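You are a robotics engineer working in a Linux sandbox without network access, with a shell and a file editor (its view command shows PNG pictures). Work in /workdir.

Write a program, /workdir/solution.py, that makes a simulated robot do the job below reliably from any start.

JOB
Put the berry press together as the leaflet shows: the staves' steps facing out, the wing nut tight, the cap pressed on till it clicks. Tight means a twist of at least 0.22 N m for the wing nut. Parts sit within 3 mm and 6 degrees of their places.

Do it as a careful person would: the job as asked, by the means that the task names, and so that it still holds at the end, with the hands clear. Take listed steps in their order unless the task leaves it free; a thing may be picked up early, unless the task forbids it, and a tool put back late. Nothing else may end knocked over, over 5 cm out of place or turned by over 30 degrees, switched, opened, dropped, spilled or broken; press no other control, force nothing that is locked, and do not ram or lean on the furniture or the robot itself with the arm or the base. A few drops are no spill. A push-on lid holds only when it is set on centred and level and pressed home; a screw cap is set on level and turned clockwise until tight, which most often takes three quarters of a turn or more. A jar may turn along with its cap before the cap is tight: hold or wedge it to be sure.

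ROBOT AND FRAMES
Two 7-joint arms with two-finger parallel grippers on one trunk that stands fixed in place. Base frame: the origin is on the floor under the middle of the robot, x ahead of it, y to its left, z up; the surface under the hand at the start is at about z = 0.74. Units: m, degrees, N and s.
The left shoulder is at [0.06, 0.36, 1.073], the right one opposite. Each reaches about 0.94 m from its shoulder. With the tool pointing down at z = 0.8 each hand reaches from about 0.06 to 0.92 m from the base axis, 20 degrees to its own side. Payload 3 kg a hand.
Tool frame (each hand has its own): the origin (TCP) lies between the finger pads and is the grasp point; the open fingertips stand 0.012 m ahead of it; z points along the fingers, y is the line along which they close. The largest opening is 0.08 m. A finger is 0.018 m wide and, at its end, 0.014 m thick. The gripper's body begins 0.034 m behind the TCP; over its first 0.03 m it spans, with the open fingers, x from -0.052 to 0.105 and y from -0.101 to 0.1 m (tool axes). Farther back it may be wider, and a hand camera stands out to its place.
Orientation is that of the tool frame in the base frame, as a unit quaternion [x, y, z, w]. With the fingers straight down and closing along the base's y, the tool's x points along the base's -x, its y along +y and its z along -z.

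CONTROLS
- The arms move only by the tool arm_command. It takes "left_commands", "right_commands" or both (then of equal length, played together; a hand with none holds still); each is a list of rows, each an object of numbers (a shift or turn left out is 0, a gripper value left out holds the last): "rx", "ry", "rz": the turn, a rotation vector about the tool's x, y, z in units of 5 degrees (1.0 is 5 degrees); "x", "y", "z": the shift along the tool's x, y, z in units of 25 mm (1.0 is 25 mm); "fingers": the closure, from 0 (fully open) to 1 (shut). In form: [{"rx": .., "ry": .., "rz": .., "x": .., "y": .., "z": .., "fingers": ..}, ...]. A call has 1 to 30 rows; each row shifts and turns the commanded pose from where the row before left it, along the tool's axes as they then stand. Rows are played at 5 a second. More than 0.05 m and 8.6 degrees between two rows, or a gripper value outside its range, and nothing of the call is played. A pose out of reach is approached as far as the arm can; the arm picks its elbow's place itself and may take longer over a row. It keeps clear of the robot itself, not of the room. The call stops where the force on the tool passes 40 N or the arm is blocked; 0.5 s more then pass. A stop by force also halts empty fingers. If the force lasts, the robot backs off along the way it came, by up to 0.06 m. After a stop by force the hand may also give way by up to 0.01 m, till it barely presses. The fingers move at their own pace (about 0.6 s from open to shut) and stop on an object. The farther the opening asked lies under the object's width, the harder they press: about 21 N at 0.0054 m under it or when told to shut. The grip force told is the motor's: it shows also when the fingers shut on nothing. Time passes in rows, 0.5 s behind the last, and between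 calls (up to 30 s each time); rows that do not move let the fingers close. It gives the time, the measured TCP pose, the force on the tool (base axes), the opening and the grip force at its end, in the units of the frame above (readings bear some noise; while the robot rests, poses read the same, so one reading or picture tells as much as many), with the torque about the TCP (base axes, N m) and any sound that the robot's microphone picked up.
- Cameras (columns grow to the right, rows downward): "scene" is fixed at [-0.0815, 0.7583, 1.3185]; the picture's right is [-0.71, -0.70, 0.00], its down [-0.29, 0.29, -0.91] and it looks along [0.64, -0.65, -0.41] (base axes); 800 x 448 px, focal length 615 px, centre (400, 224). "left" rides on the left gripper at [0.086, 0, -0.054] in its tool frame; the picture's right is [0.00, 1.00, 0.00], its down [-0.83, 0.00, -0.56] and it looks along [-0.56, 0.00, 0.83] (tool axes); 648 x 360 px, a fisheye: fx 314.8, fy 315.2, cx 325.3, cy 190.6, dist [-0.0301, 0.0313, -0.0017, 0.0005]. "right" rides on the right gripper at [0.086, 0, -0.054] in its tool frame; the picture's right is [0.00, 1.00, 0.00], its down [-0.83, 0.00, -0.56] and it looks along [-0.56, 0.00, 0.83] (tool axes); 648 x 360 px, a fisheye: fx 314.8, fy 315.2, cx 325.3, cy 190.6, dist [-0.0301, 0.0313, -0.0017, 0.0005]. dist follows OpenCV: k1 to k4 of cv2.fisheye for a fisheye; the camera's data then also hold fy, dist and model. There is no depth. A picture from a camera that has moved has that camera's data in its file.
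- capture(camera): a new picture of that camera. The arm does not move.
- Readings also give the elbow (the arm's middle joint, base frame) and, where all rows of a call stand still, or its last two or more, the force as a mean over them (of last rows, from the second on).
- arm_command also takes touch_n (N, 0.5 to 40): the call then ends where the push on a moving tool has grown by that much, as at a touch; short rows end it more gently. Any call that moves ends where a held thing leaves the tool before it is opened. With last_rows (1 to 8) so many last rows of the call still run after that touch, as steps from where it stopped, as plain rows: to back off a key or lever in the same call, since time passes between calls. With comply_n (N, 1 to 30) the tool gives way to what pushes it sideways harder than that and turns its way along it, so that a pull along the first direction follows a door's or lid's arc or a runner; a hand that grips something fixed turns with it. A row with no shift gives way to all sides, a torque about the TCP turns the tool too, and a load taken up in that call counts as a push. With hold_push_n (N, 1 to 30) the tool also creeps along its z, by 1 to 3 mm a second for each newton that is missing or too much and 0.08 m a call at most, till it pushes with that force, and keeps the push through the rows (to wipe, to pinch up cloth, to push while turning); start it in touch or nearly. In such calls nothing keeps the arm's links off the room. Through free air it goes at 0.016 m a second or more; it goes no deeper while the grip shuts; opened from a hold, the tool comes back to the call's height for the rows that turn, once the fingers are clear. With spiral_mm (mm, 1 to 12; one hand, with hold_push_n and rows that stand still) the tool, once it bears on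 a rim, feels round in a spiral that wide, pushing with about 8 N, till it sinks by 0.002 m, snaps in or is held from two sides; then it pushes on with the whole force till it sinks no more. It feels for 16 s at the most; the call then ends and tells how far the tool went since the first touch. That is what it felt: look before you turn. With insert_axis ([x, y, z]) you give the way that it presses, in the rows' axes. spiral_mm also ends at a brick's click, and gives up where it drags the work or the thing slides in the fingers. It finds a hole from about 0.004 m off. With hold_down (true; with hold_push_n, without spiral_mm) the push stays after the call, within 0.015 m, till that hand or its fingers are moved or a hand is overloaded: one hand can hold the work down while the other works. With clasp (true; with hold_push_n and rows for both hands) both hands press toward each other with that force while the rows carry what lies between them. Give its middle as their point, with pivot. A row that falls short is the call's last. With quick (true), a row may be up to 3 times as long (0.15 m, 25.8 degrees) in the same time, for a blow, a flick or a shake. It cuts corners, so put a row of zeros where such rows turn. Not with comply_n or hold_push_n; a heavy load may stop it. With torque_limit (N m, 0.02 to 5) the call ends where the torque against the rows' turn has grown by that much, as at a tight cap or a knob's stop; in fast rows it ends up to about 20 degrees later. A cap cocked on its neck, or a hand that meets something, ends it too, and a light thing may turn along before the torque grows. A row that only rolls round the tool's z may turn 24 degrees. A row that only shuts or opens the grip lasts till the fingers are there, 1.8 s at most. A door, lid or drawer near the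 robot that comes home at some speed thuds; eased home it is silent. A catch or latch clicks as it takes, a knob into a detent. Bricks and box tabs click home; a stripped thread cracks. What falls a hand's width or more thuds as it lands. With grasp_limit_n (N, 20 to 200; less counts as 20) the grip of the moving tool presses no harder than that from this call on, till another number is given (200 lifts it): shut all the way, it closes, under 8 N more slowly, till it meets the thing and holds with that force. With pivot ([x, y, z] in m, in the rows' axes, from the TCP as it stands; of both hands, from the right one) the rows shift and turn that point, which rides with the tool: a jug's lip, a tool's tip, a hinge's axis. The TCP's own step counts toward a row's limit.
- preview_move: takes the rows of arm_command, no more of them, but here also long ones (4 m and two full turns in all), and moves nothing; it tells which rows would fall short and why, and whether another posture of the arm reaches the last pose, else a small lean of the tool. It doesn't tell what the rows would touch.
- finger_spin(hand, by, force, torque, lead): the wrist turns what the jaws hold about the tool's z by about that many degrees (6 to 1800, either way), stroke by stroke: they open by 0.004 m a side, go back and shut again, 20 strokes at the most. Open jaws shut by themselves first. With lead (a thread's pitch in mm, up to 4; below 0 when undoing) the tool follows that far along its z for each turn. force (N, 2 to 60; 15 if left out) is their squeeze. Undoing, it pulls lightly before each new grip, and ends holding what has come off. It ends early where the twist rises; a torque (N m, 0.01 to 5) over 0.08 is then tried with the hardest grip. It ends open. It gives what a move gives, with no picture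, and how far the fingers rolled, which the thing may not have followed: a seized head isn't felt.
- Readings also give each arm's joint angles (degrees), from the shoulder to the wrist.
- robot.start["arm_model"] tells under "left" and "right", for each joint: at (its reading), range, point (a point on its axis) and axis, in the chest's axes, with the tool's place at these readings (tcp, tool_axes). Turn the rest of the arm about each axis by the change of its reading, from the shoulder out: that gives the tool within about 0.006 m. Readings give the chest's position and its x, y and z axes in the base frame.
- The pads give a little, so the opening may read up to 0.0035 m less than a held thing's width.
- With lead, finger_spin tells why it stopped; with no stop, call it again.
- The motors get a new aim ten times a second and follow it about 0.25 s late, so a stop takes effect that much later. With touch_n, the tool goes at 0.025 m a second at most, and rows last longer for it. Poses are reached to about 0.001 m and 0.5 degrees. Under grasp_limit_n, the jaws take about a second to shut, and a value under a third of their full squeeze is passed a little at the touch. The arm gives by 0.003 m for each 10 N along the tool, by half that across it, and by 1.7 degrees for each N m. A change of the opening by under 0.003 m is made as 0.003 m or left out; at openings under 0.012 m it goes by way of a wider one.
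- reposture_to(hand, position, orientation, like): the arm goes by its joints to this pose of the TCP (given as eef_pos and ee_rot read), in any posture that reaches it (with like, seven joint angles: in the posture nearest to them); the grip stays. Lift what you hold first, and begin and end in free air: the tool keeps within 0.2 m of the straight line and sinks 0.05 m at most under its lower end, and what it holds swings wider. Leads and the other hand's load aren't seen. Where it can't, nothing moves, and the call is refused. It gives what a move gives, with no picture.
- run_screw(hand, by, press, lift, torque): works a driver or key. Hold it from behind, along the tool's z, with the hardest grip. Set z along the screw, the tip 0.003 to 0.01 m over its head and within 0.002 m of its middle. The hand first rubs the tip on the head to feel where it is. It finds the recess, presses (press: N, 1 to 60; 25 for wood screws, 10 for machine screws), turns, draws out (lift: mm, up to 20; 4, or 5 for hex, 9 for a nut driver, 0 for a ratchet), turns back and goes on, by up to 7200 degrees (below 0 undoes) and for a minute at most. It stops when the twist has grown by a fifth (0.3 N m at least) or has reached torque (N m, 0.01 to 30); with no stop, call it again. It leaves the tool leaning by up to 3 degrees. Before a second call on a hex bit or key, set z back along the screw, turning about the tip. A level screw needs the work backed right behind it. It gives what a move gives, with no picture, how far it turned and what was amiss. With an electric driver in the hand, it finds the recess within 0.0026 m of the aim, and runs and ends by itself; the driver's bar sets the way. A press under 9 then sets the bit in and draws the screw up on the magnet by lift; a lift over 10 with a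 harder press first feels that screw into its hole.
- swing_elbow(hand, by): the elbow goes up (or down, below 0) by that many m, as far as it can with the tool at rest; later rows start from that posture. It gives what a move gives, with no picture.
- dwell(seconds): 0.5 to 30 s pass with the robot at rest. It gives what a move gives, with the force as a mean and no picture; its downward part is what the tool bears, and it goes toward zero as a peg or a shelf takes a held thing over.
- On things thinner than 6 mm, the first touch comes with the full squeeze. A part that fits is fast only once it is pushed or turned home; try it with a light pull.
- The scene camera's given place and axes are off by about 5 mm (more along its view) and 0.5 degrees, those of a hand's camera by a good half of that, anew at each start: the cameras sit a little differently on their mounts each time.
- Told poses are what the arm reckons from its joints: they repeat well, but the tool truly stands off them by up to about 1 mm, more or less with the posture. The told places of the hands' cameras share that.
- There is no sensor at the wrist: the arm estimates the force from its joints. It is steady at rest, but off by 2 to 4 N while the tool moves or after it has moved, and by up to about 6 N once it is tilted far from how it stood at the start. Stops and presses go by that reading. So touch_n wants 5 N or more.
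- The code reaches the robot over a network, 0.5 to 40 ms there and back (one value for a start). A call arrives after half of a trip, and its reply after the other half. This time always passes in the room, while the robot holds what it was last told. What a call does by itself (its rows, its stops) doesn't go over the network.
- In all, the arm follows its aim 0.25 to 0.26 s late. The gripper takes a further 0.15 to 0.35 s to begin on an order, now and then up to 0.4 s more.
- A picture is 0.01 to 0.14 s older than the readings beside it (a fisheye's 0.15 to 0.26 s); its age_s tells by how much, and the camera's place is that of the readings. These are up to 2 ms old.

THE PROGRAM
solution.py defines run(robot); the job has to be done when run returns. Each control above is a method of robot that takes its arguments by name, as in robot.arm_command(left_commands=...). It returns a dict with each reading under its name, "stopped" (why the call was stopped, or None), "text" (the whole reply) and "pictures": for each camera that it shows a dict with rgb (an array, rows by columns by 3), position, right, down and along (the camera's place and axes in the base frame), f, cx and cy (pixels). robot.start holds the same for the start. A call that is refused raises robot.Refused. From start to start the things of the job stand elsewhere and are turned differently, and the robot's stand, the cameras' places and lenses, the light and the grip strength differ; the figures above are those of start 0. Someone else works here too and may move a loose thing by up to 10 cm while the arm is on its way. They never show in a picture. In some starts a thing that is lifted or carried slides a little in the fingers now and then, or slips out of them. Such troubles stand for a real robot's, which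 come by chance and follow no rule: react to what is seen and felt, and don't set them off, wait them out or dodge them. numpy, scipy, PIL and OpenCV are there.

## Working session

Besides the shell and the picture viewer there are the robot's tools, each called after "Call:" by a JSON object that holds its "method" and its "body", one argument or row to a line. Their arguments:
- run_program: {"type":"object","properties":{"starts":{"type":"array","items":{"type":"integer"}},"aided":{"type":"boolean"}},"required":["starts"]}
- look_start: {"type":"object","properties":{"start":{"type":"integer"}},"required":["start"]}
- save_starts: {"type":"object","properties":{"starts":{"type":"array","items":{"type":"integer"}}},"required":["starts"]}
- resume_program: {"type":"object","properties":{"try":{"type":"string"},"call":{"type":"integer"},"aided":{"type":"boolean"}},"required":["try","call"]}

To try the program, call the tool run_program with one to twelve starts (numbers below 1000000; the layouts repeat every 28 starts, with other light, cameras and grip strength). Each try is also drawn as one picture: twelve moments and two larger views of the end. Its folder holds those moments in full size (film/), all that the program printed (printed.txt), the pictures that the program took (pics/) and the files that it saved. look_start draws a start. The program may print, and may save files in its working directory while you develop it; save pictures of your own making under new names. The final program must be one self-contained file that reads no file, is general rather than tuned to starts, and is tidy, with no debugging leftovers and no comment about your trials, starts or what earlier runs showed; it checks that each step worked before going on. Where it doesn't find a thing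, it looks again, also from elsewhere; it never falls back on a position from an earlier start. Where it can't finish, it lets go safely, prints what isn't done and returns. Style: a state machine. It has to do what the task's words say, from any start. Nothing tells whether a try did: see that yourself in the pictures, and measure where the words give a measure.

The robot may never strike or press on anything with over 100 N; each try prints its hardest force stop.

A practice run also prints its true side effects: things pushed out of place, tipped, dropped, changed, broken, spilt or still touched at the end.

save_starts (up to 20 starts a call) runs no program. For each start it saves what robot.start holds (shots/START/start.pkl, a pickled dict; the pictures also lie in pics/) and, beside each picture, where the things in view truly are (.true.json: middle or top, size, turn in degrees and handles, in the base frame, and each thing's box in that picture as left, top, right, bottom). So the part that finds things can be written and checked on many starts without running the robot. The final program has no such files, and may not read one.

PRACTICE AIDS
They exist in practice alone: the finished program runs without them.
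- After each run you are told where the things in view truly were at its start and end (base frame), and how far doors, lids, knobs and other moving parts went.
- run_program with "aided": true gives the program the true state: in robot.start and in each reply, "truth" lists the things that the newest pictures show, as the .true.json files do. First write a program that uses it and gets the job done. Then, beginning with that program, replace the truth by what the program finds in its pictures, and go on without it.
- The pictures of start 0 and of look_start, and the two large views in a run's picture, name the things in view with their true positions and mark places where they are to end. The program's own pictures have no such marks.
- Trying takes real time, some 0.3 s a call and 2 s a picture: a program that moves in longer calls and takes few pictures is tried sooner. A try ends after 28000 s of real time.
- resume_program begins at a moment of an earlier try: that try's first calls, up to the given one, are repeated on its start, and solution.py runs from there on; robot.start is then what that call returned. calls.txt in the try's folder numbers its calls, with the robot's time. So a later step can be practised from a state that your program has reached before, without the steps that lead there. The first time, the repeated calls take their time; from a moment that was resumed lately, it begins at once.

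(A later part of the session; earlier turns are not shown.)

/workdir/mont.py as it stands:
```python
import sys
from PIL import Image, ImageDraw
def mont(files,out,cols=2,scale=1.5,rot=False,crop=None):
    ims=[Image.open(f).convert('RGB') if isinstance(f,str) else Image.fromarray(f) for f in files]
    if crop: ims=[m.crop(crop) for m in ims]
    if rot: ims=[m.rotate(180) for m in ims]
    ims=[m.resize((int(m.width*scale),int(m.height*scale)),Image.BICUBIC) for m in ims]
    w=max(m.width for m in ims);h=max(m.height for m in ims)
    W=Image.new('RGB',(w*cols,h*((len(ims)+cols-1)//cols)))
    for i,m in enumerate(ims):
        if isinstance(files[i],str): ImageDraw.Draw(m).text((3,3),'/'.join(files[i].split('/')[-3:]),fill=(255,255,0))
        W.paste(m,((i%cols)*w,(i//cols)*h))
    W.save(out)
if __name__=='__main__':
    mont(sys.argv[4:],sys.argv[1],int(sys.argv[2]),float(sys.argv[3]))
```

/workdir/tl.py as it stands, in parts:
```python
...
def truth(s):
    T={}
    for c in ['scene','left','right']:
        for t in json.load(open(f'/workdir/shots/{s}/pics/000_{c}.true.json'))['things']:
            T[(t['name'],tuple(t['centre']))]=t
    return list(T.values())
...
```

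```bash
cd /workdir; cat src/h_plan.py dev.py t4.py t9.py ex2.py
```

```text
# ---------------------------------------------------------------- grips, and where each part belongs

class Grip:
    """A way to hold a part: the TCP (mm) and the tool's turn in the part's frame, and the width between the pads."""

    def __init__(self, point, yaw, lean, width, cost=0.0):
        tips = 12 * np.cos(np.radians(lean)) + 9 * abs(np.sin(np.radians(lean)))
        self.tool = pose(np.array([*point[:2], max(point[2], tips + 1.7)]) * MM, tool_axes(yaw, lean))
        self.width, self.opening, self.cost = width * MM, (width + 20) * MM, cost


def stave_grips():
    grips = []
    for yaw in (0, 90, 180, 270):
        by_faces = yaw % 180 == 90
        for lean, (height, cost) in itertools.product(LEANS, ((98, 1.0), (92, 0.0))):
            grips.append(Grip((-1.75, 0, height), yaw, lean, 7.5 if by_faces else 34, cost + 0.7 * by_faces))
        for lean in (-65, -50, 50, 65):
            grips.append(Grip(heading(yaw) * np.sign(lean) * 11.3 + 62 * UP, yaw, lean, 11 if by_faces else 34))
    return grips


LEANS = (0, -12, 12, -24, 24, -35, 35, -45, 45)
GRIPS = {
    RING: [Grip(heading(yaw) * np.sign(lean) * 2 + (55.5, 0, 21.5), yaw, lean, 18)
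           for yaw in (90, 270) for lean in (*LEANS, -40, 40, -50, 50)],
    STAVE: stave_grips(),
    HOOP: [Grip((77, 0, 13), yaw, lean, 13.5) for yaw in (0, 180) for lean in LEANS]
    + [Grip(heading(wall) * 61 + 13 * UP, wall + side, lean, 3, 2.0)
       for wall in (45, 90, 135) for side in (90, 270) for lean in LEANS],
    PLATE: [Grip((0, 0, 52), 0, lean, 32) for lean in LEANS],
    SPACER: [Grip((0, 0, 22), 0, lean, 48) for lean in LEANS],
    WASHER: [Grip((0, 0, 0), 0, lean, 38) for lean in LEANS[:5]],
    NUT: [Grip((0, 0, 16), yaw, lean, 31.6, abs(yaw) / 20) for yaw in (0, -30, 30) for lean in LEANS],
    CAP: [Grip((0, 0, 14), 0, lean, 22) for lean in LEANS]}

# Heights over the bench (mm): where a part ends, the top of what it goes onto, and how far it may slide down by itself.
SPINDLE_TOP = 182.4
SEATS = {RING: (35, 43, 4.5), STAVE: (39, 59, 14.5), HOOP: (112, 134, 3), PLATE: (43, SPINDLE_TOP, 60),
         SPACER: (95, SPINDLE_TOP, 36), WASHER: (143, SPINDLE_TOP, 4), NUT: (162, SPINDLE_TOP, 0),
         CAP: (175, SPINDLE_TOP, 0)}


def same_poses(kind):
    """The turns that leave a part as it is."""
    spins = [flat_pose(0, 0, 0, 360 * k / kind.fold) for k in range(kind.fold)]
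    return np.array(spins + [kind.half_turn("x") @ spin for spin in spins if kind.reversible])


class Goal:
    """Poses that a part may be put at. It is lined up at hover over them, and let go between the two drops over them."""

    def __init__(self, poses, hover, drops, on_press):
        self.poses, self.hover, self.drops, self.on_press = np.array(poses), hover, drops, on_press


def seat_goal(kind, base, seated):
    height, entry, drop = np.array(SEATS[kind]) * MM
    if kind is STAVE:
        sockets = [seated[0].where @ flat_pose(0, 0, 0, yaw) @ pose((55.5 * MM, 0, 4 * MM)) for yaw in range(0, 360, 45)]
        poses = [socket for socket in sockets
                 if all(norm(thing.where[:3, 3] - socket[:3, 3]) > 0.02 for thing in seated[1:])]
    else:
        height += sum(thing.kind is kind for thing in seated) * kind.shape.corners[:, 2].max()
        yaws = np.arange(0, 360, 15 if kind is NUT else 360 / kind.fold) + (90 if kind is HOOP else 0)
        poses = [base.where @ flat_pose(0, 0, height, yaw) for yaw in yaws]
    return Goal(poses, entry + 10 * MM - height, (min(drop, 1.5 * MM), drop), True)


def bench_goal(kind, near, base, room):
    """Free places on the bench, well within reach, to stand a part upright for a better grip."""
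    spots = apply(base.where, [(x, y, 0.02) for x in np.arange(-0.3, -0.04, 0.025) for y in np.arange(-0.5, 0.51, 0.025)])
    free = room.tree.query(spots)[0] - abs(kind.shape.corners[:, :2]).max()
    merit = 6 * np.minimum(free, 0.1) - 0.5 * norm(spots - near) - 2 * abs(spots[:, 0] - 0.53)
    poses = []
    for _ in range(3):
        spot = spots[np.where(free > 0.02, merit, -9).argmax()]
        merit -= norm(spots - spot) < 0.1
        poses += [kind.resting(turn("z", yaw), *spot[:2]) for yaw in range(0, 360, 30)]
    return Goal(poses, 25 * MM, (MM, MM), False)


# ---------------------------------------------------------------- choosing a grip and a goal

def cheapest(costs, extra):
    """The least of cost + extra(index), and its index. The extra is worked out only where it can matter."""
    best = (np.inf, None)
    for k in np.argsort(costs):
        if costs[k] >= best[0]:
            break
        best = min(best, (costs[k] + extra(k), k), key=lambda pair: pair[0])
    return best


def crowding(gap):
    return 3 * np.exp((TIGHTEST - gap) / (3 * MM)) if gap >= TIGHTEST else np.inf


def column(tool, rises):
    return np.array([raised(tool, rise) for rise in rises])


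def pick_crowding(room, tool, opening):
    cost = crowding(room.clearance(tool[None], opening)[0])
    if cost < np.inf:
        cost = max(cost, crowding(room.clearance(column(tool, np.arange(0.015, 0.13, 0.02)), opening).min()))
    return cost


def release_rise(room, tool, opening, goal):
    """How far over its goal a part has to be let go for the hand to stay clear, and the cost of that."""
    least, most = goal.drops
    if room.clearance(raised(tool, most)[None], opening)[0] < TIGHTEST:
        return most, np.inf
    rises = np.unique(np.maximum(most - np.array([0, 1.5, 3, 4.5, 6, 9, 13, 20, 30]) * MM, least))[::-1]
    above = room.clearance(column(tool, most + np.arange(0.008, max(goal.hover, 0.12), 0.018)), opening).min()
    gaps = np.minimum.accumulate(np.minimum(above, room.clearance(column(tool, rises), opening)))
    costs = [crowding(gap) + (rise - least) / max(most, 10 * MM) for gap, rise in zip(gaps, rises)]
    return rises[np.argmin(costs)], min(costs)


def best_place(arm, room, hold, opening, goal):
    """The cost and the index of the best of the goal's poses for a part held so (the tool in the part's frame)."""
    tools = goal.poses @ hold
    high = tools + pose(goal.hover * UP) - np.eye(4)
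    strains = arm.chain.strain(np.concatenate([tools, high])).reshape(2, -1).max(0)
    return cheapest(strains, lambda k: release_rise(room, tools[k], opening, goal)[1])


class Plan:
    """One part's trip. Twin is the part's pose, chosen among those that look the same, that the grip refers to."""

    HOVER = 45 * MM

    def __init__(self, arm, thing, twin, grip, goal, target, cost):
        self.arm, self.thing, self.twin, self.grip = arm, thing, twin, grip
        self.goal, self.target, self.cost = goal, target, cost

    @property
    def pick(self):
        return self.thing.where @ self.twin @ self.grip.tool


def plans(arms, thing, goal, everything):
    """The best few ways to take a thing to a goal."""
    with_it, without = Room(everything), Room([other for other in everything if other is not thing])
    twins, grips, trials, found = same_poses(thing.kind), GRIPS[thing.kind], [], []
    picks = thing.where @ twins @ np.array([grip.tool for grip in grips])[:, None]
    level = (picks[..., 2, 2] < -0.35) & (abs(picks[..., 2, 1]) < 0.6)
    for arm in arms:
        strains = np.full(level.shape, np.inf)
        if level.any():
            strains[level] = arm.chain.strain(picks[level])
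        trials += [(strain.min() + grip.cost, arm, grip, tools, strain) for grip, tools, strain in zip(grips, picks, strains)]
    for least, arm, grip, tools, strain in sorted(trials, key=lambda trial: trial[0]):
        if least >= (found[2].cost if len(found) > 2 else np.inf):
            break
        pick_cost, twin = cheapest(strain, lambda k: pick_crowding(with_it, tools[k], grip.opening))
        if twin is not None:
            place_cost, target = best_place(arm, without, grip.tool, grip.opening, goal)
            if target is not None:
                found.append(Plan(arm, thing, twins[twin], grip, goal, goal.poses[target], pick_cost + place_cost + grip.cost))
                found.sort(key=lambda plan: plan.cost)
    return found

import glob,pickle,time,sys
for _f in sorted(glob.glob('/workdir/src/*.py')): exec(compile(open(_f).read(),_f,'exec'))
np.set_printoptions(suppress=True,precision=2,linewidth=200)
from mont import mont
def load(run,tag='',cams=None):
    cams=cams or {h:Camera() for h in('left','right')}; V=[]
    for f in sorted(glob.glob(f'/workdir/runs/{run}/cap_*{tag}.pkl')):
        d=pickle.load(open(f,'rb')); h=d['hand']; r=d['r']
        v=View(d['pic'],cams[h],pose(r[h+'_eef_pos'],Rotation.from_quat(r[h+'_ee_rot']).as_matrix()),r[h+'_opening']); v.d=d; v.hand=h; v.name=f; V.append(v)
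    return V,cams
PAL=np.array([(128,128,128),(0,0,255),(255,0,0),(255,160,0),(160,0,200),(255,255,0),(0,200,0)],float)
def labels(v): return (np.tensordot(v.colours.astype(np.float32)/255,PAL,(0,0))).clip(0,255).astype(np.uint8)
def draw(v,things,others=(),zoom=1,crop=False,fingers=True):
    im=cv2.resize(v.image.clip(0,255).astype(np.uint8),None,fx=zoom,fy=zoom,interpolation=cv2.INTER_CUBIC); ps=[]
    for t in things:
        o=Outline(v,t,[x for x in [*things,*others] if x is not t]+(v.fingers if fingers else []))
        if not len(o.points): continue
        p=np.round((v.project(apply(t.where,o.points))+.5)*zoom-.5).astype(int); ps.append(p); im[p[:,1],p[:,0]]=(0,255,255)
        if zoom>1: im[p[:,1]+1,p[:,0]]=im[p[:,1],p[:,0]+1]=(0,255,255)
    if crop and ps:
        p=np.concatenate(ps); lo=np.maximum(p.min(0)-crop,0); hi=p.max(0)+crop; im=im[lo[1]:hi[1],lo[0]:hi[0]]
    return im
NAME={RING:'socket ring',STAVE:'oak stave',HOOP:'top hoop',PLATE:'pressing plate',SPACER:'spacer block',WASHER:'thrust washer',NUT:'wing nut',CAP:'spindle cap'}
def terr(t,T):
    c=[x for x in T if x['name']==NAME[t.kind]]
    if not c: return None
    x=min(c,key=lambda x:norm(np.array(x['centre'])-t.middle)); e=(t.middle-x['centre'])*1000
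    dy=wrap(yaw_of(t.where)-x['yaw'],360/t.kind.fold) if t.kind.fold<20 else 0
    return e,dy,tilt_of(t.where)-x['tilt']
KIND={k.name:k for k in(BASE,RACK,LEAFLET,WALLS,RING,STAVE,HOOP,PLATE,SPACER,WASHER,NUT,CAP)}
def world(s):
    V,cams=load(f'022_start{s}'); m,W=pickle.load(open(f'/workdir/world{s}.pkl','rb'))
    for h in cams: cams[h].mount=m[h]
    T=list({(x['name'],tuple(x['centre'])):x for v in V for x in v.d['truth']}.values())
    return V,[Thing(KIND[n],w) for n,w in W],T
def from_truth(T):
    out=[]; K={v:k for k,v in NAME.items()}
    for x in T:
        k=K[x['name']]; R=turn('z',x['yaw'])
        if x['tilt']>45: R=turn('z',x['yaw'])@(turn('y',90) if x['centre'][2]<.75 else turn('y',90)@turn('z',90))
        out.append(Thing(k,k.resting(R,*x['centre'][:2])))
    return out
import os; os.environ['OPENBLAS_NUM_THREADS']='1'
exec(open('dev.py').read())
import tl
for s in sys.argv[1:]:
    V,cams=load(f'022_start{s}'); t0=time.time(); T=list({(x['name'],tuple(x['centre'])):x for v in V for x in v.d['truth']}.values())
    first=[V[4],V[13]]
    H=Hull(first,[],(0.45,-0.35,.74),(0.95,0.35,.80)); base=find(BASE,1,H,first,[],believed=.25)[0]; print(s,end='')
    VS={h:[v for v in V if v.hand==h][3:][::-1] for h in cams}
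    for h in cams: base=calibrate(cams[h],base,VS[h])
    AV=VS['left']+VS['right']; R=[rate(fit(x,AV[:4],[],ON_BENCH),AV,[]) for x in look_alikes(base,True)]; R.sort(key=lambda t:-t.evidence); print('   ',[(round(yaw_of(t.where)),round(t.evidence)) for t in R if abs(wrap(yaw_of(t.where)))>3 or t is R[0]][:3],end='')
    for h in cams: b=calibrate(cams[h],R[0],VS[h]); print(b.where[:3,3]*1000,round(yaw_of(b.where),2),end='')
    b.where[2,3]=.74
    base=b; leaf=find_leaflet(base,nearest_views(apply(base.where,(0.2,0.03,0.03)),V,8)); o=base.where[:3,3]
    print('   leaf',(leaf.where[:3,3]-o)*1000,round(yaw_of(leaf.where),1),round(rate(leaf,V,[base]).agreement,2),round(time.time()-t0,1))
    known=[base,leaf,Thing(WALLS,base.where)]
    H=Hull(V,known,o+(-.44,-.71,0),o+(.38,.71,.1)); 
    for k,n in((RACK,1),(RING,1),(HOOP,1),(PLATE,1),(STAVE,8),(SPACER,2),(WASHER,1),(NUT,1),(CAP,1)):
        F=find(k,n,H,V,known); known+=F; out=[]
        for f in F:
            if k is RACK: out.append(f'{(f.where[:3,3]-o)*1000} {f.agreement:.2f}'); continue
            e,dy,dt=terr(f,T); out.append(f'{f.agreement:.2f}'+(f' !e{e} y{dy:.0f} t{dt:.0f}' if norm(e)>2.5 or abs(dy)>3 or abs(dt)>3 else ''))
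        print('',k.name[:5],'MISSING' if len(F)<n else '',' '.join(out),end=';')
    print(round(time.time()-t0,1))
    pickle.dump(({h:c.mount for h,c in cams.items()},[(t.kind.name,t.where) for t in known]),open(f'world{s}.pkl','wb'))
import os; os.environ['OPENBLAS_NUM_THREADS']='1'
exec(open('dev.py').read())
import tl,types
st=tl.start(0); arms=[types.SimpleNamespace(side=h,chain=Chain(st['arm_model'][h],pose(st['chest position'])),joints=np.array(st[h+'_joint angles'])) for h in('left','right')]
for s in sys.argv[1:]:
    V,K,T=world(s); del V; fixed=K[:4]; loose=K[4:]; seated=[]; base=K[0]; t0=time.time(); print(s,end=' ')
    for kind in LEAFLET_ORDER:
        while True:
            c=sorted([t for t in loose if t.kind is kind],key=lambda t:-min(norm(t.middle[:2]-a.chain.shoulder[:2]) for a in arms))
            if not c: print('none',kind.name); p=None; break
            goal=seat_goal(kind,base,seated); ev=fixed+seated+loose; p=None
            for t in c:
                P=plans(arms,t,goal,ev)
                if P: p=P[0]; break
            if not p:
                for t in c:
                    P=plans(arms,t,bench_goal(kind,t.middle,base,Room([x for x in ev if x is not t])),ev)
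                    if P: p=P[0]; break
            if not p: print('STUCK',kind.name,[t.middle for t in c]); loose.remove(c[0]); seated.append(Thing(kind,goal.poses[0])); break
            g=p.grip; room=Room([x for x in ev if x is not t]); rise,_=release_rise(room,p.target@g.tool,g.opening,p.goal); a=p.arm
            j=a.chain.reach(p.pick[None])[0][0]; r=find_route(a.chain,j,p.pick,raised(p.target@g.tool,p.goal.hover),room,g.width,Thing(kind,inverse(g.tool)))
            print(f"{kind.name[:3]}{'' if p.goal.on_press else '-STAGE'}:{a.side[0]} w{g.width*1000:.0f} l{180-tilt_of(g.tool):.0f} z{g.tool[2,3]*1000:.0f} d{rise*1000:.0f} c{p.cost:.1f} h{r[0][:,2,3].max() if r else 0:.2f}",end=' | ')
            t.where=p.target
            if p.goal.on_press: loose.remove(t); seated.append(t); break
    print(round(time.time()-t0,1))
import pickle,sys
for f in 'a_head b_shape c_chain'.split(): exec(open(f'/workdir/src/{f}.py').read())
np.set_printoptions(suppress=True,precision=1,linewidth=200)
B=np.array([0.68,0.05,0.74])
OFFS={'left':np.array([0.0007,-0.0004,0]),'right':np.array([0.0004,0.001,0])}
def dirv(a): return np.array([np.cos(np.radians(a)),np.sin(np.radians(a)),0])
class L:
    def __init__(s,robot): s.b=robot; s.r=robot.start; s.n=0; s.truth={}
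    def tr(s,name,near=None):
        c=[t for t in s.last if t['name']==name]
        if near is not None: c.sort(key=lambda t:norm(np.array(t['centre'][:2])-near[:2]))
        return c[0] if c else None
class A:
    def __init__(s,l,h):
        s.l=l; s.h=h; s.aim=s.tool; import tl; st=tl.start(0); s.chain=Chain(st['arm_model'][h],pose(st['chest position']))
    def __getitem__(s,k): return s.l.r[s.h+'_'+k]
    @property
    def tool(s): return pose(s['eef_pos'],Rotation.from_quat(s['ee_rot']).as_matrix())
    def show(s,tag):
        r=s.l.r; e=s.tool[:3,3]-s.aim[:3,3]; er=np.degrees(Rotation.from_matrix(s.tool[:3,:3]@s.aim[:3,:3].T).as_rotvec())
        print(tag,r['clock'],(r['stopped'] or '')[-60:],s.tool[:3,3]*1000,'e',e*1000,er,'F',s['wrist_force'],'T',s['torque'],'op',s['opening'],s['grasp_force'],'J',np.round(s['joint angles']).astype(int),r.get('heard',''))
    def play(s,poses,w=None,rest=0,tag='',quiet=False,**kw):
        rows=[]; start=s.aim
        for T in poses:
            d=inverse(s.aim)@T; sh=d[:3,3].round(4); rv=Rotation.from_matrix(d[:3,:3]).as_rotvec(degrees=True).round(2); s.aim=s.aim@twist(np.r_[sh,np.radians(rv)])
            rows.append(dict(zip('x y z rx ry rz'.split(),map(float,np.r_[sh/.025,rv/5]))))
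        rows+=[dict(x=0.) for _ in range(rest)]
        if w is not None: rows[0]['fingers']=1-w/.08
        while rows:
            s.l.r=s.l.b.arm_command(**{s.h+'_commands':rows[:30]},**kw); rows=rows[30:]
            if s.l.r['stopped']: break
        if not quiet or s.l.r['stopped']: s.show(tag)
        st=s.l.r['stopped']
        if st or norm(s.tool[:3,3]-s.aim[:3,3])>0.004 or angle_between(s.tool,s.aim)>3 or 'hold_push_n' in kw:
            s.aim=pose(s.aim[:3,3],s.tool[:3,:3]) if 'torque_limit' in kw else s.tool
            if not kw: print('HALT',st); s.show(tag); raise SystemExit
        return s.l.r
    def go(s,p=None,yaw=None,lean=0,wind=0,step=0.045,deg=8,**kw):
        T=pose(s.aim[:3,3] if p is None else p,s.aim[:3,:3] if yaw is None else tool_axes(yaw,lean))
        best=None
        for wind in (0,1,-1):
            P=path_between(s.aim,T,wind,step=step,degrees=deg); Q,m=s.chain.follow(np.array([s['joint angles']]),P[None])
            mg=np.minimum(Q[0,-1]-s.chain.limits[:,0],s.chain.limits[:,1]-Q[0,-1])[6]
            if best is None or mg>best[0]: best=(mg,P,m.max())
        if best[0]<0 or best[2]>0.003: print('INFEASIBLE',best[0],best[2]); raise SystemExit
        return s.play(best[1],**kw)
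    def z(s,z,**kw): return s.go([*s.aim[:2,3],z],**kw)
    def grip(s,w,rest=3,**kw): return s.play([s.aim],w=w,rest=rest,tag='grip',**kw)
    def cap(s,tag,names=()):
        r=s.l.b.capture(camera=s.h); p=r['pictures'][s.h]; s.l.last=r.get('truth',[])
        pickle.dump(dict(pic=p,truth=r.get('truth'),r={k:v for k,v in s.l.r.items() if k not in('pictures','truth')},hand=s.h),open(f'cap_{s.l.n:03d}_{tag}.pkl','wb')); s.l.n+=1
        for t in s.l.last:
            if t['name'] in names and norm(np.array(t['centre'][:2])-s.tool[:2,3])<0.1: print('  cap',s.l.n-1,t['name'],t['centre'],t['yaw'],t['tilt'],t['foot_top_z'])
```

```bash
cd /workdir; cat solution.py; cat tl.py mont.py; ls runs; export OPENBLAS_NUM_THREADS=1; (python t4.py 30 32 34 36 38 40 > o1.txt 2>&1 &) ; python t4.py 42 44 49 50 52 55 > o2.txt 2>&1; sleep 5; cat o1.txt o2.txt
```

```text
import sys,time; sys.path.insert(0,'/workdir')
from ex2 import *
def run(robot):
    t=time.time(); l=L(robot)
    arms={h:A(l,h) for h in('left','right')}
    for h,sg in(('left',1),('right',-1)):
        a=arms[h]; a.chain=Chain(robot.start['arm_model'][h],pose(robot.start['chest position']))
        a.go([0.36,sg*0.42,1.12],0,0,quiet=True)
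    for h,sg in(('left',1),('right',-1)):
        a=arms[h]
        for x,y,yaw,lean in[(0.50,0.44,0,10),(0.72,0.48,0,0),(0.82,0.32,0,-10),(0.68,0.18,0,0),(0.50,0.16,0,10)]:
            a.go([x,sg*y,1.04],sg*yaw,lean,rest=2,quiet=True); a.cap('survey')
        for yaw,lean,z in[(40,0,0.99),(-30,-15,1.0),(-100,0,1.02),(-170,0,0.99)]:
            a.go(np.array([0.67,0.03,0])-dirv(sg*yaw)*(0.05 if not lean else 0.12)+UP*z,sg*yaw,lean,rest=3,quiet=True); a.cap('base')
        a.go([0.36,sg*0.42,1.12],0,0,quiet=True)
    print('real',time.time()-t)
import json,pickle,numpy as np
def truth(s):
    T={}
    for c in ['scene','left','right']:
        for t in json.load(open(f'/workdir/shots/{s}/pics/000_{c}.true.json'))['things']:
            T[(t['name'],tuple(t['centre']))]=t
    return list(T.values())
def start(s): return pickle.load(open(f'/workdir/shots/{s}/start.pkl','rb'))
import sys
from PIL import Image, ImageDraw
def mont(files,out,cols=2,scale=1.5,rot=False,crop=None):
    ims=[Image.open(f).convert('RGB') if isinstance(f,str) else Image.fromarray(f) for f in files]
    if crop: ims=[m.crop(crop) for m in ims]
    if rot: ims=[m.rotate(180) for m in ims]
    ims=[m.resize((int(m.width*scale),int(m.height*scale)),Image.BICUBIC) for m in ims]
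    w=max(m.width for m in ims);h=max(m.height for m in ims)
    W=Image.new('RGB',(w*cols,h*((len(ims)+cols-1)//cols)))
    for i,m in enumerate(ims):
        if isinstance(files[i],str): ImageDraw.Draw(m).text((3,3),'/'.join(files[i].split('/')[-3:]),fill=(255,255,0))
        W.paste(m,((i%cols)*w,(i//cols)*h))
    W.save(out)
if __name__=='__main__':
    mont(sys.argv[4:],sys.argv[1],int(sys.argv[2]),float(sys.argv[3]))
003_start12
004_start0
005_start0
006_start0
007_start0
008_start0
009_start0
010_start0
011_start0
012_start0
013_start0
014_start0
015_start0
016_start0
017_start0
018_start0
019_start0
020_start0
021_start28
021_start29
022_start30
022_start32
022_start34
022_start36
022_start38
022_start40
022_start42
022_start44
022_start49
022_start50
022_start52
022_start55
30    [(0, 11327), (-135, 10242), (-179, 10120)][729.65 100.42 740.16] -0.01[729.29 100.32 739.17] -0.09   leaf [194.12  74.33   0.  ] 3.5 0.71 4.1
 rack  [ 56.67 270.     0.  ] 0.61; socke  0.58; top h  0.68; press  0.82; stave  0.73 0.70 0.76 0.73 0.69 0.73 0.70 0.74; space  0.72 0.77; washe  0.71; wing   0.67; cap  0.62;14.0
32    [(0, 10422), (-135, 9199), (-180, 9180)][680.93   0.38 740.32] 0.03[679.34  -0.12 740.45] 0.01   leaf [203.91   0.11   0.  ] -0.1 0.6 4.0
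 rack  [ 57.45 271.04   0.  ] 0.66; socke  0.60; top h  0.70; press  0.83; stave  0.66 0.60 0.80 0.64 0.69 0.70 0.56 0.85; space  0.70 0.71; washe  0.76; wing   0.71; cap  0.74;13.8
34    [(0, 8964), (-180, 8353), (90, 8237)][679.38 -51.36 739.83] 0.04[680.64 -51.39 741.16] -0.09   leaf [162.19  29.07   0.  ] -4.4 0.64 4.0
 rack  [ 54.6  270.68   0.  ] 0.55; socke  0.54; top h  0.68 !e[ 0.72 -2.65  0.  ] y0 t0; press  0.75; stave  0.56 0.62 0.51 0.67 0.70 0.64 0.72 0.46 !e[ 0.03 -1.31  0.5 ] y18 t0; space  0.55 0.63; washe  0.70; wing   0.64; cap  0.57;13.5
36    [(0, 10955), (179, 10017), (135, 9904)][680.08 -50.04 739.38] -0.06[680.32 -51.17 739.57] -0.08   leaf [198.11  20.03   0.  ] -0.0 0.72 3.8
 rack  [ 55.6  271.47   0.  ] 0.54; socke  0.63; top h  0.71; press  0.86; stave  0.72 0.72 0.68 0.78 0.78 0.77 0.70 0.67; space  0.68 0.65; washe  0.75; wing   0.73; cap  0.64;13.3
38    [(0, 14122), (134, 12989), (180, 12902)][679.2   50.9  739.86] 0.09[679.04  50.72 740.04] 0.02   leaf [197.46  26.19   0.  ] 2.3 0.68 3.9
 rack  [ 55.61 270.45   0.  ] 0.58; socke  0.64; top h  0.73; press  0.84; stave  0.81 0.76 0.80 0.81 0.78 0.71 0.77 0.63; space  0.68 0.70; washe  0.77; wing   0.74; cap  0.64;13.1
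40    [(0, 11095), (-180, 10000), (134, 9976)][680.31  50.   739.94] -0.02[679.8   48.75 740.45] -0.09   leaf [194.43   1.3    0.  ] 1.7 0.7 3.8
 rack  [ 57.11 271.36   0.  ] 0.62; socke  0.62; top h  0.66; press  0.85; stave  0.68 0.68 0.70 0.68 0.69 0.81 !e[-0.4  -1.06  0.5 ] y-153 t-0 0.75 0.77; space  0.74 0.72; washe  0.75; wing   0.75; cap  0.63;14.1
42    [(0, 10530), (-135, 9493), (135, 9469)][731.07 -49.73 739.91] -0.05[730.48 -49.18 740.28] -0.03   leaf [198.47  20.03   0.  ] -0.0 0.75 3.9
 rack  [ 56.44 270.37   0.  ] 0.63; socke  0.59; top h  0.71; press  0.75; stave  0.64 0.77 0.68 0.71 0.65 0.76 0.73 0.71; space  0.65 0.62; washe  0.75; wing   0.69; cap  0.74;14.0
44    [(0, 11308), (-135, 10324), (179, 10278)][680.63 -99.77 740.11] -0.47[680.28 -99.32 740.33] -0.11   leaf [202.11  70.4    0.  ] -1.2 0.65 3.9
 rack  [ 57.19 270.53   0.  ] 0.58; socke  0.66; top h  0.72; press  0.87; stave  0.69 0.73 0.67 0.65 0.67 0.65 0.73 0.60; space  0.60 0.62; washe  0.70; wing   0.75; cap  0.69;13.3
49    [(0, 13353), (90, 12091), (45, 12029)][679.78  -0.36 739.84] 0.02[679.55  -1.04 740.44] 0.01   leaf [208.5   24.68   0.  ] -0.7 0.67 4.0
 rack  [ 56.57 271.03   0.  ] 0.60; socke  0.65; top h  0.78; press  0.84; stave  0.77 0.69 0.83 0.75 0.84 0.79 0.72 0.77; space  0.70 0.74; washe  0.78; wing   0.75; cap  0.82;13.7
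50    [(0, 11237), (135, 10210), (-45, 10203)][679.64  -0.63 740.4 ] -0.06[680.84  -0.57 740.35] -0.02   leaf [204.33  10.53   0.  ] 0.5 0.66 3.9
 rack  [ 55.3  270.77   0.  ] 0.59; socke  0.58; top h  0.66; press  0.82; stave  0.72 0.76 0.71 0.72 0.73 0.64 0.71 0.67; space  0.67 0.72; washe  0.68; wing   0.61; cap  0.54;13.3
52    [(0, 10027), (134, 8895), (45, 8877)][679.85 -50.2  739.98] -0.05[678.6  -49.37 740.29] 0.03   leaf [199.04  19.78   0.  ] -0.1 0.68 3.8
 rack  [ 57.28 270.13   0.  ] 0.58; socke  0.66; top h  0.71; press  0.83; stave  0.78 0.78 0.60 0.75 0.74 0.69 0.74 0.69; space  0.63 0.68; washe  0.72; wing   0.70; cap  0.77;13.3
55    [(0, 12490), (179, 11209), (45, 11179)][680.36 -50.05 740.23] 0.06[680.76 -50.55 740.3 ] -0.01   leaf [173.61  22.54   0.  ] 3.7 0.7 3.7
 rack  [ 55.72 271.3    0.  ] 0.59; socke  0.60; top h  0.70; press  0.81; stave  0.66 0.70 0.71 0.70 0.65 0.69 0.86 0.66; space  0.71 0.66; washe  0.70; wing   0.67; cap  0.65;13.0
```

View /workdir/start0/pics/000_scene.png

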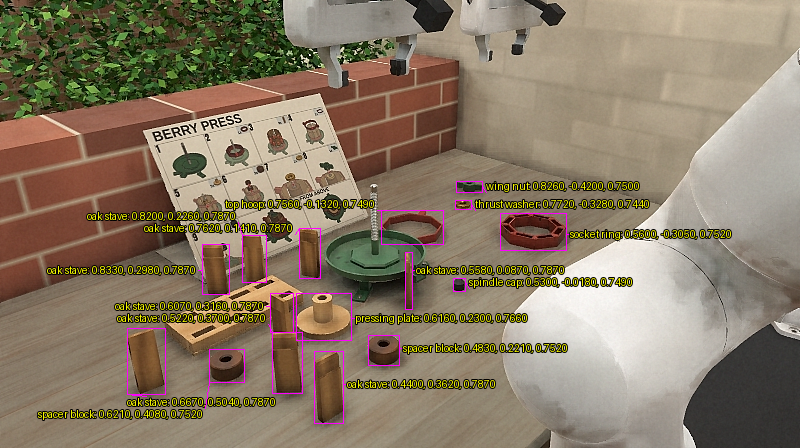

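```bash
cd /workdir; export OPENBLAS_NUM_THREADS=1; (python t9.py 30 32 34 36 38 40 > o1.txt 2>&1 &) ; python t9.py 42 44 49 50 52 55 > o2.txt 2>&1; sleep 8; cat o1.txt o2.txt
```

```text
30 soc:r w18 l40 z22 d5 c6.9 h0.97 | sta:l w34 l12 z92 d2 c1.8 h0.96 | sta:l w34 l12 z92 d2 c0.9 h0.94 | sta:l w34 l0 z92 d2 c0.7 h0.92 | sta:l w34 l0 z98 d14 c3.1 h1.01 | sta:l w34 l0 z98 d14 c3.1 h1.05 | sta:r w34 l0 z98 d14 c3.2 h1.01 | sta:l w34 l0 z98 d14 c3.4 h1.01 | sta:r w34 l0 z98 d14 c3.4 h1.01 | top:r w14 l0 z14 d2 c1.6 h0.96 | pre:l w32 l0 z52 d60 c1.8 h1.00 | spa:l w48 l24 z22 d36 c3.6 h0.97 | spa:l w48 l0 z22 d23 c0.9 h0.97 | was:r w38 l12 z15 d4 c1.2 h0.97 | win:r w32 l12 z16 d0 c0.8 h0.97 | cap:r w22 l12 z15 d0 c1.7 h0.97 | 21.0
32 soc:l w18 l40 z22 d5 c7.0 h0.97 | sta:l w34 l24 z98 d12 c3.8 h0.97 | sta:l w34 l24 z92 d2 c2.0 h0.94 | sta:l w34 l12 z92 d2 c0.9 h1.04 | sta:l w34 l0 z98 d14 c3.3 h1.03 | sta:l w34 l0 z98 d14 c3.3 h1.01 | sta:l w8 l0 z98 d14 c4.7 h1.01 | sta:r w34 l0 z98 d14 c3.2 h1.01 | sta:r w34 l0 z98 d14 c3.5 h1.01 | top:r w14 l0 z14 d2 c1.6 h0.96 | pre:l w32 l0 z52 d60 c1.8 h1.00 | spa:l w48 l12 z22 d36 c2.8 h0.97 | spa:l w48 l0 z22 d23 c0.9 h0.97 | was:r w38 l0 z14 d4 c1.1 h0.97 | win:l w32 l0 z16 d0 c0.3 h0.97 | cap:r w22 l0 z14 d0 c1.3 h0.97 | 22.5
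34 soc:r w18 l40 z22 d5 c7.0 h0.97 | sta:l w34 l12 z92 d2 c2.1 h0.92 | sta:l w34 l0 z92 d2 c0.8 h1.04 | sta:l w34 l0 z92 d2 c0.8 h1.04 | sta:l w34 l0 z92 d2 c1.1 h0.92 | sta:l w34 l0 z98 d14 c3.2 h1.01 | sta:l w34 l0 z98 d14 c3.4 h1.01 | sta:r w34 l0 z98 d14 c3.2 h1.01 | sta:l w34 l0 z98 d14 c4.1 h0.00 | top:r w14 l0 z14 d2 c2.0 h0.96 | pre:l w32 l0 z52 d60 c1.8 h1.00 | spa:l w48 l35 z22 d36 c6.6 h0.97 | spa:r w48 l0 z22 d23 c0.9 h0.97 | was:r w38 l0 z14 d4 c1.0 h0.97 | win:l w32 l0 z16 d0 c0.6 h0.97 | cap:r w22 l0 z14 d0 c1.3 h0.97 | 23.3
36 soc:r w18 l40 z22 d5 c7.0 h0.00 | sta:l w8 l24 z98 d14 c6.2 h0.93 | sta:l w34 l24 z92 d2 c1.7 h1.04 | sta:r w34 l12 z92 d2 c0.7 h0.92 | sta:r w34 l0 z92 d2 c1.0 h1.04 | sta:l w34 l0 z98 d14 c3.2 h1.01 | sta:r w34 l0 z98 d14 c3.3 h1.05 | sta:l w34 l0 z98 d14 c3.3 h1.01 | sta:r w34 l0 z98 d14 c3.4 h1.01 | top:r w14 l0 z14 d2 c1.6 h0.96 | pre:l w32 l0 z52 d60 c1.8 h1.00 | spa:l w48 l12 z22 d36 c2.8 h0.97 | spa:l w48 l0 z22 d23 c0.9 h0.97 | STUCK washer [array([ 0.82, -0.09,  0.74])]
win:r w32 l0 z16 d0 c0.4 h0.97 | cap:r w22 l12 z15 d0 c1.6 h0.97 | 22.9
38 soc:l w18 l40 z22 d5 c7.0 h0.97 | sta:r w34 l24 z92 d2 c2.8 h0.92 | sta:l w34 l12 z92 d2 c1.1 h0.96 | sta:l w34 l0 z92 d2 c0.7 h0.92 | sta:r w34 l0 z98 d14 c3.3 h1.05 | sta:l w34 l0 z98 d14 c3.2 h1.01 | sta:l w34 l0 z98 d14 c3.2 h1.01 | sta:l w34 l0 z98 d14 c3.2 h1.01 | sta:l w8 l0 z98 d14 c4.8 h1.01 | top:r w14 l0 z14 d2 c1.7 h0.96 | pre:l w32 l0 z52 d60 c1.8 h1.00 | spa:l w48 l0 z22 d36 c2.3 h0.97 | spa:r w48 l0 z22 d23 c0.9 h0.97 | was:r w38 l0 z14 d4 c1.0 h0.97 | win:l w32 l0 z16 d0 c0.3 h0.97 | cap:r w22 l12 z15 d0 c1.7 h0.97 | 22.2
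40 soc:r w18 l40 z22 d5 c7.0 h0.97 | sta:l w34 l0 z92 d2 c0.7 h1.04 | sta:r w34 l0 z92 d2 c0.8 h1.04 | sta:l w34 l12 z92 d8 c1.6 h0.94 | sta:r w34 l0 z92 d2 c0.7 h0.92 | sta:l w34 l0 z98 d14 c3.2 h1.01 | sta:l w34 l0 z98 d14 c3.3 h1.05 | sta:r w34 l0 z98 d14 c3.8 h0.99 | STUCK stave [array([0.83, 0.12, 0.75])]
top:r w14 l0 z14 d2 c1.7 h0.96 | pre:l w32 l0 z52 d60 c1.8 h1.00 | spa:l w48 l24 z22 d36 c3.9 h0.97 | spa:l w48 l0 z22 d23 c0.8 h0.97 | was:l w38 l0 z14 d4 c1.0 h0.97 | win:l w32 l0 z16 d0 c0.4 h0.97 | cap:r w22 l0 z14 d0 c1.3 h0.97 | 24.2
42 soc:r w18 l40 z22 d5 c7.0 h0.00 | sta:l w8 l24 z98 d14 c5.6 h0.97 | sta:r w8 l24 z98 d14 c8.2 h0.93 | sta:l w34 l24 z92 d2 c1.6 h0.92 | sta:l w34 l0 z98 d10 c4.2 h0.00 | sta:l w34 l0 z98 d14 c3.3 h1.01 | sta:l w34 l0 z98 d14 c3.4 h1.01 | sta:r w34 l12 z98 d14 c4.7 h1.01 | sta:r w34 l0 z98 d14 c3.4 h1.01 | top:r w14 l0 z14 d2 c1.6 h0.96 | pre:r w32 l0 z52 d60 c1.8 h1.00 | spa:l w48 l0 z22 d36 c2.5 h0.97 | spa:l w48 l0 z22 d23 c1.0 h0.97 | was:r w38 l0 z14 d4 c1.0 h0.97 | win:r w32 l0 z16 d0 c0.2 h0.97 | cap:r w22 l0 z14 d0 c1.3 h0.97 | 21.1
44 soc:r w18 l40 z22 d5 c7.0 h0.00 | sta:r w34 l12 z92 d8 c2.0 h0.92 | sta:l w34 l12 z92 d2 c1.0 h0.92 | sta:l w8 l12 z98 d14 c5.3 h1.05 | sta:r w34 l35 z92 d2 c4.0 h1.04 | sta:l w34 l0 z98 d14 c3.3 h1.03 | sta:l w34 l0 z98 d14 c3.2 h1.01 | sta:l w34 l12 z98 d14 c4.3 h1.05 | sta:r w34 l0 z98 d14 c3.4 h1.05 | top:r w14 l0 z14 d2 c1.7 h0.96 | pre:l w32 l0 z52 d60 c1.8 h1.00 | spa:l w48 l0 z22 d36 c2.3 h0.97 | spa:r w48 l0 z22 d23 c0.9 h0.97 | was:r w38 l12 z15 d4 c1.2 h0.97 | win:r w32 l0 z16 d0 c0.3 h0.97 | cap:r w22 l0 z14 d0 c1.3 h0.97 | 25.1
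49 soc:r w18 l40 z22 d5 c7.0 h0.97 | sta:l w34 l35 z92 d2 c4.1 h0.96 | sta:l w34 l12 z92 d8 c1.6 h0.92 | sta:l w34 l0 z92 d2 c0.9 h0.92 | sta:l w34 l0 z92 d2 c0.8 h1.00 | sta:l w34 l0 z98 d14 c3.2 h1.01 | sta:l w34 l0 z98 d14 c3.3 h1.05 | sta:l w34 l0 z98 d14 c3.3 h1.01 | sta:r w34 l0 z98 d14 c3.4 h1.01 | top:r w14 l0 z14 d2 c1.6 h0.96 | pre:l w32 l0 z52 d60 c1.8 h1.00 | spa:l w48 l0 z22 d36 c2.3 h0.97 | spa:l w48 l12 z22 d23 c1.2 h0.97 | was:r w38 l0 z14 d4 c1.0 h0.97 | win:r w32 l12 z16 d0 c0.6 h0.97 | cap:r w22 l0 z14 d0 c1.3 h0.97 | 26.5
50 soc:l w18 l40 z22 d5 c7.0 h0.97 | sta:r w34 l12 z92 d2 c1.0 h1.02 | sta:l w34 l12 z92 d8 c1.4 h0.92 | sta:l w34 l0 z92 d2 c1.6 h0.92 | sta:l w34 l12 z92 d2 c1.4 h0.92 | sta:l w34 l0 z98 d14 c3.3 h1.01 | sta:r w34 l0 z98 d14 c3.2 h1.05 | sta:l w34 l0 z98 d14 c3.3 h1.05 | sta:l w34 l0 z98 d14 c3.3 h1.01 | top:r w14 l0 z14 d2 c1.6 h0.96 | pre:r w32 l0 z52 d60 c1.8 h1.00 | spa:l w48 l12 z22 d36 c2.9 h0.97 | spa:l w48 l0 z22 d23 c0.8 h0.97 | was:r w38 l12 z15 d4 c1.2 h0.97 | win:r w32 l0 z16 d0 c0.3 h0.97 | cap:r w22 l0 z14 d0 c1.3 h0.97 | 24.0
52 soc:r w18 l40 z22 d5 c7.0 h0.00 | sta:l w34 l12 z92 d8 c1.6 h0.94 | sta:r w34 l0 z92 d2 c0.7 h0.96 | sta:l w34 l12 z92 d2 c1.1 h1.00 | sta:r w34 l12 z92 d2 c0.8 h1.00 | sta:l w34 l0 z98 d14 c3.2 h1.01 | sta:l w34 l0 z98 d14 c3.2 h1.03 | sta:r w34 l0 z98 d14 c3.3 h1.05 | sta:r w34 l0 z98 d14 c3.4 h1.01 | top:r w14 l0 z14 d2 c1.6 h0.96 | pre:l w32 l0 z52 d60 c1.9 h1.00 | spa:l w48 l0 z22 d36 c2.3 h0.97 | spa:l w48 l0 z22 d23 c0.9 h0.97 | was:r w38 l0 z14 d4 c1.1 h0.97 | win:r w32 l0 z16 d0 c0.3 h0.97 | cap:r w22 l0 z14 d0 c1.3 h0.97 | 27.0
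55 soc:l w18 l40 z22 d5 c7.0 h0.00 | sta:l w34 l12 z92 d2 c0.9 h0.92 | sta:l w34 l0 z92 d2 c0.5 h1.04 | sta:r w34 l0 z92 d2 c0.6 h1.00 | sta:l w34 l0 z92 d2 c0.7 h0.92 | sta:l w34 l0 z98 d14 c3.2 h1.01 | sta:r w34 l0 z98 d14 c3.2 h1.01 | sta:l w8 l45 z92 d2 c8.3 h1.00 | sta:l w34 l0 z98 d14 c4.1 h0.00 | top:r w14 l0 z14 d2 c1.6 h0.96 | pre:l w32 l0 z52 d60 c1.8 h1.00 | spa:l w48 l12 z22 d36 c2.8 h0.97 | spa:l w48 l0 z22 d23 c0.8 h0.97 | was:r w38 l0 z14 d4 c1.0 h0.97 | win:r w32 l0 z16 d0 c0.3 h0.97 | cap:r w22 l0 z14 d0 c1.3 h0.97 | 22.7
```

```bash
cd /workdir; python - <<'E'
import tl
for s in range(28):
    T=tl.truth(s)
    odd=[(t['name'],t['centre'],t['yaw'],t['tilt']) for t in T if t['tilt']>10]
    print(s,len(T),odd)
print(tl.truth(12)[0])
E
```

```text
0 16 []
1 16 []
2 16 []
3 16 []
4 16 []
5 16 []
6 16 []
7 16 []
8 16 []
9 16 []
10 16 []
11 16 []
12 16 [('oak stave', [0.826, 0.117, 0.745], 1.0, 90)]
13 16 []
14 16 []
15 16 []
16 16 []
17 16 []
18 16 []
19 16 []
20 16 []
21 16 []
22 16 []
23 16 []
24 16 []
25 16 []
26 16 []
27 16 [('oak stave', [0.49, -0.058, 0.757], 99.0, 90)]
{'name': 'socket ring', 'centre': [0.634, -0.147, 0.752], 'size': [0.129, 0.129, 0.024], 'yaw': -2.0, 'tilt': 0, 'foot_top_z': [0.74, 0.764], 'box': [330, 42, 417, 125]}
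```

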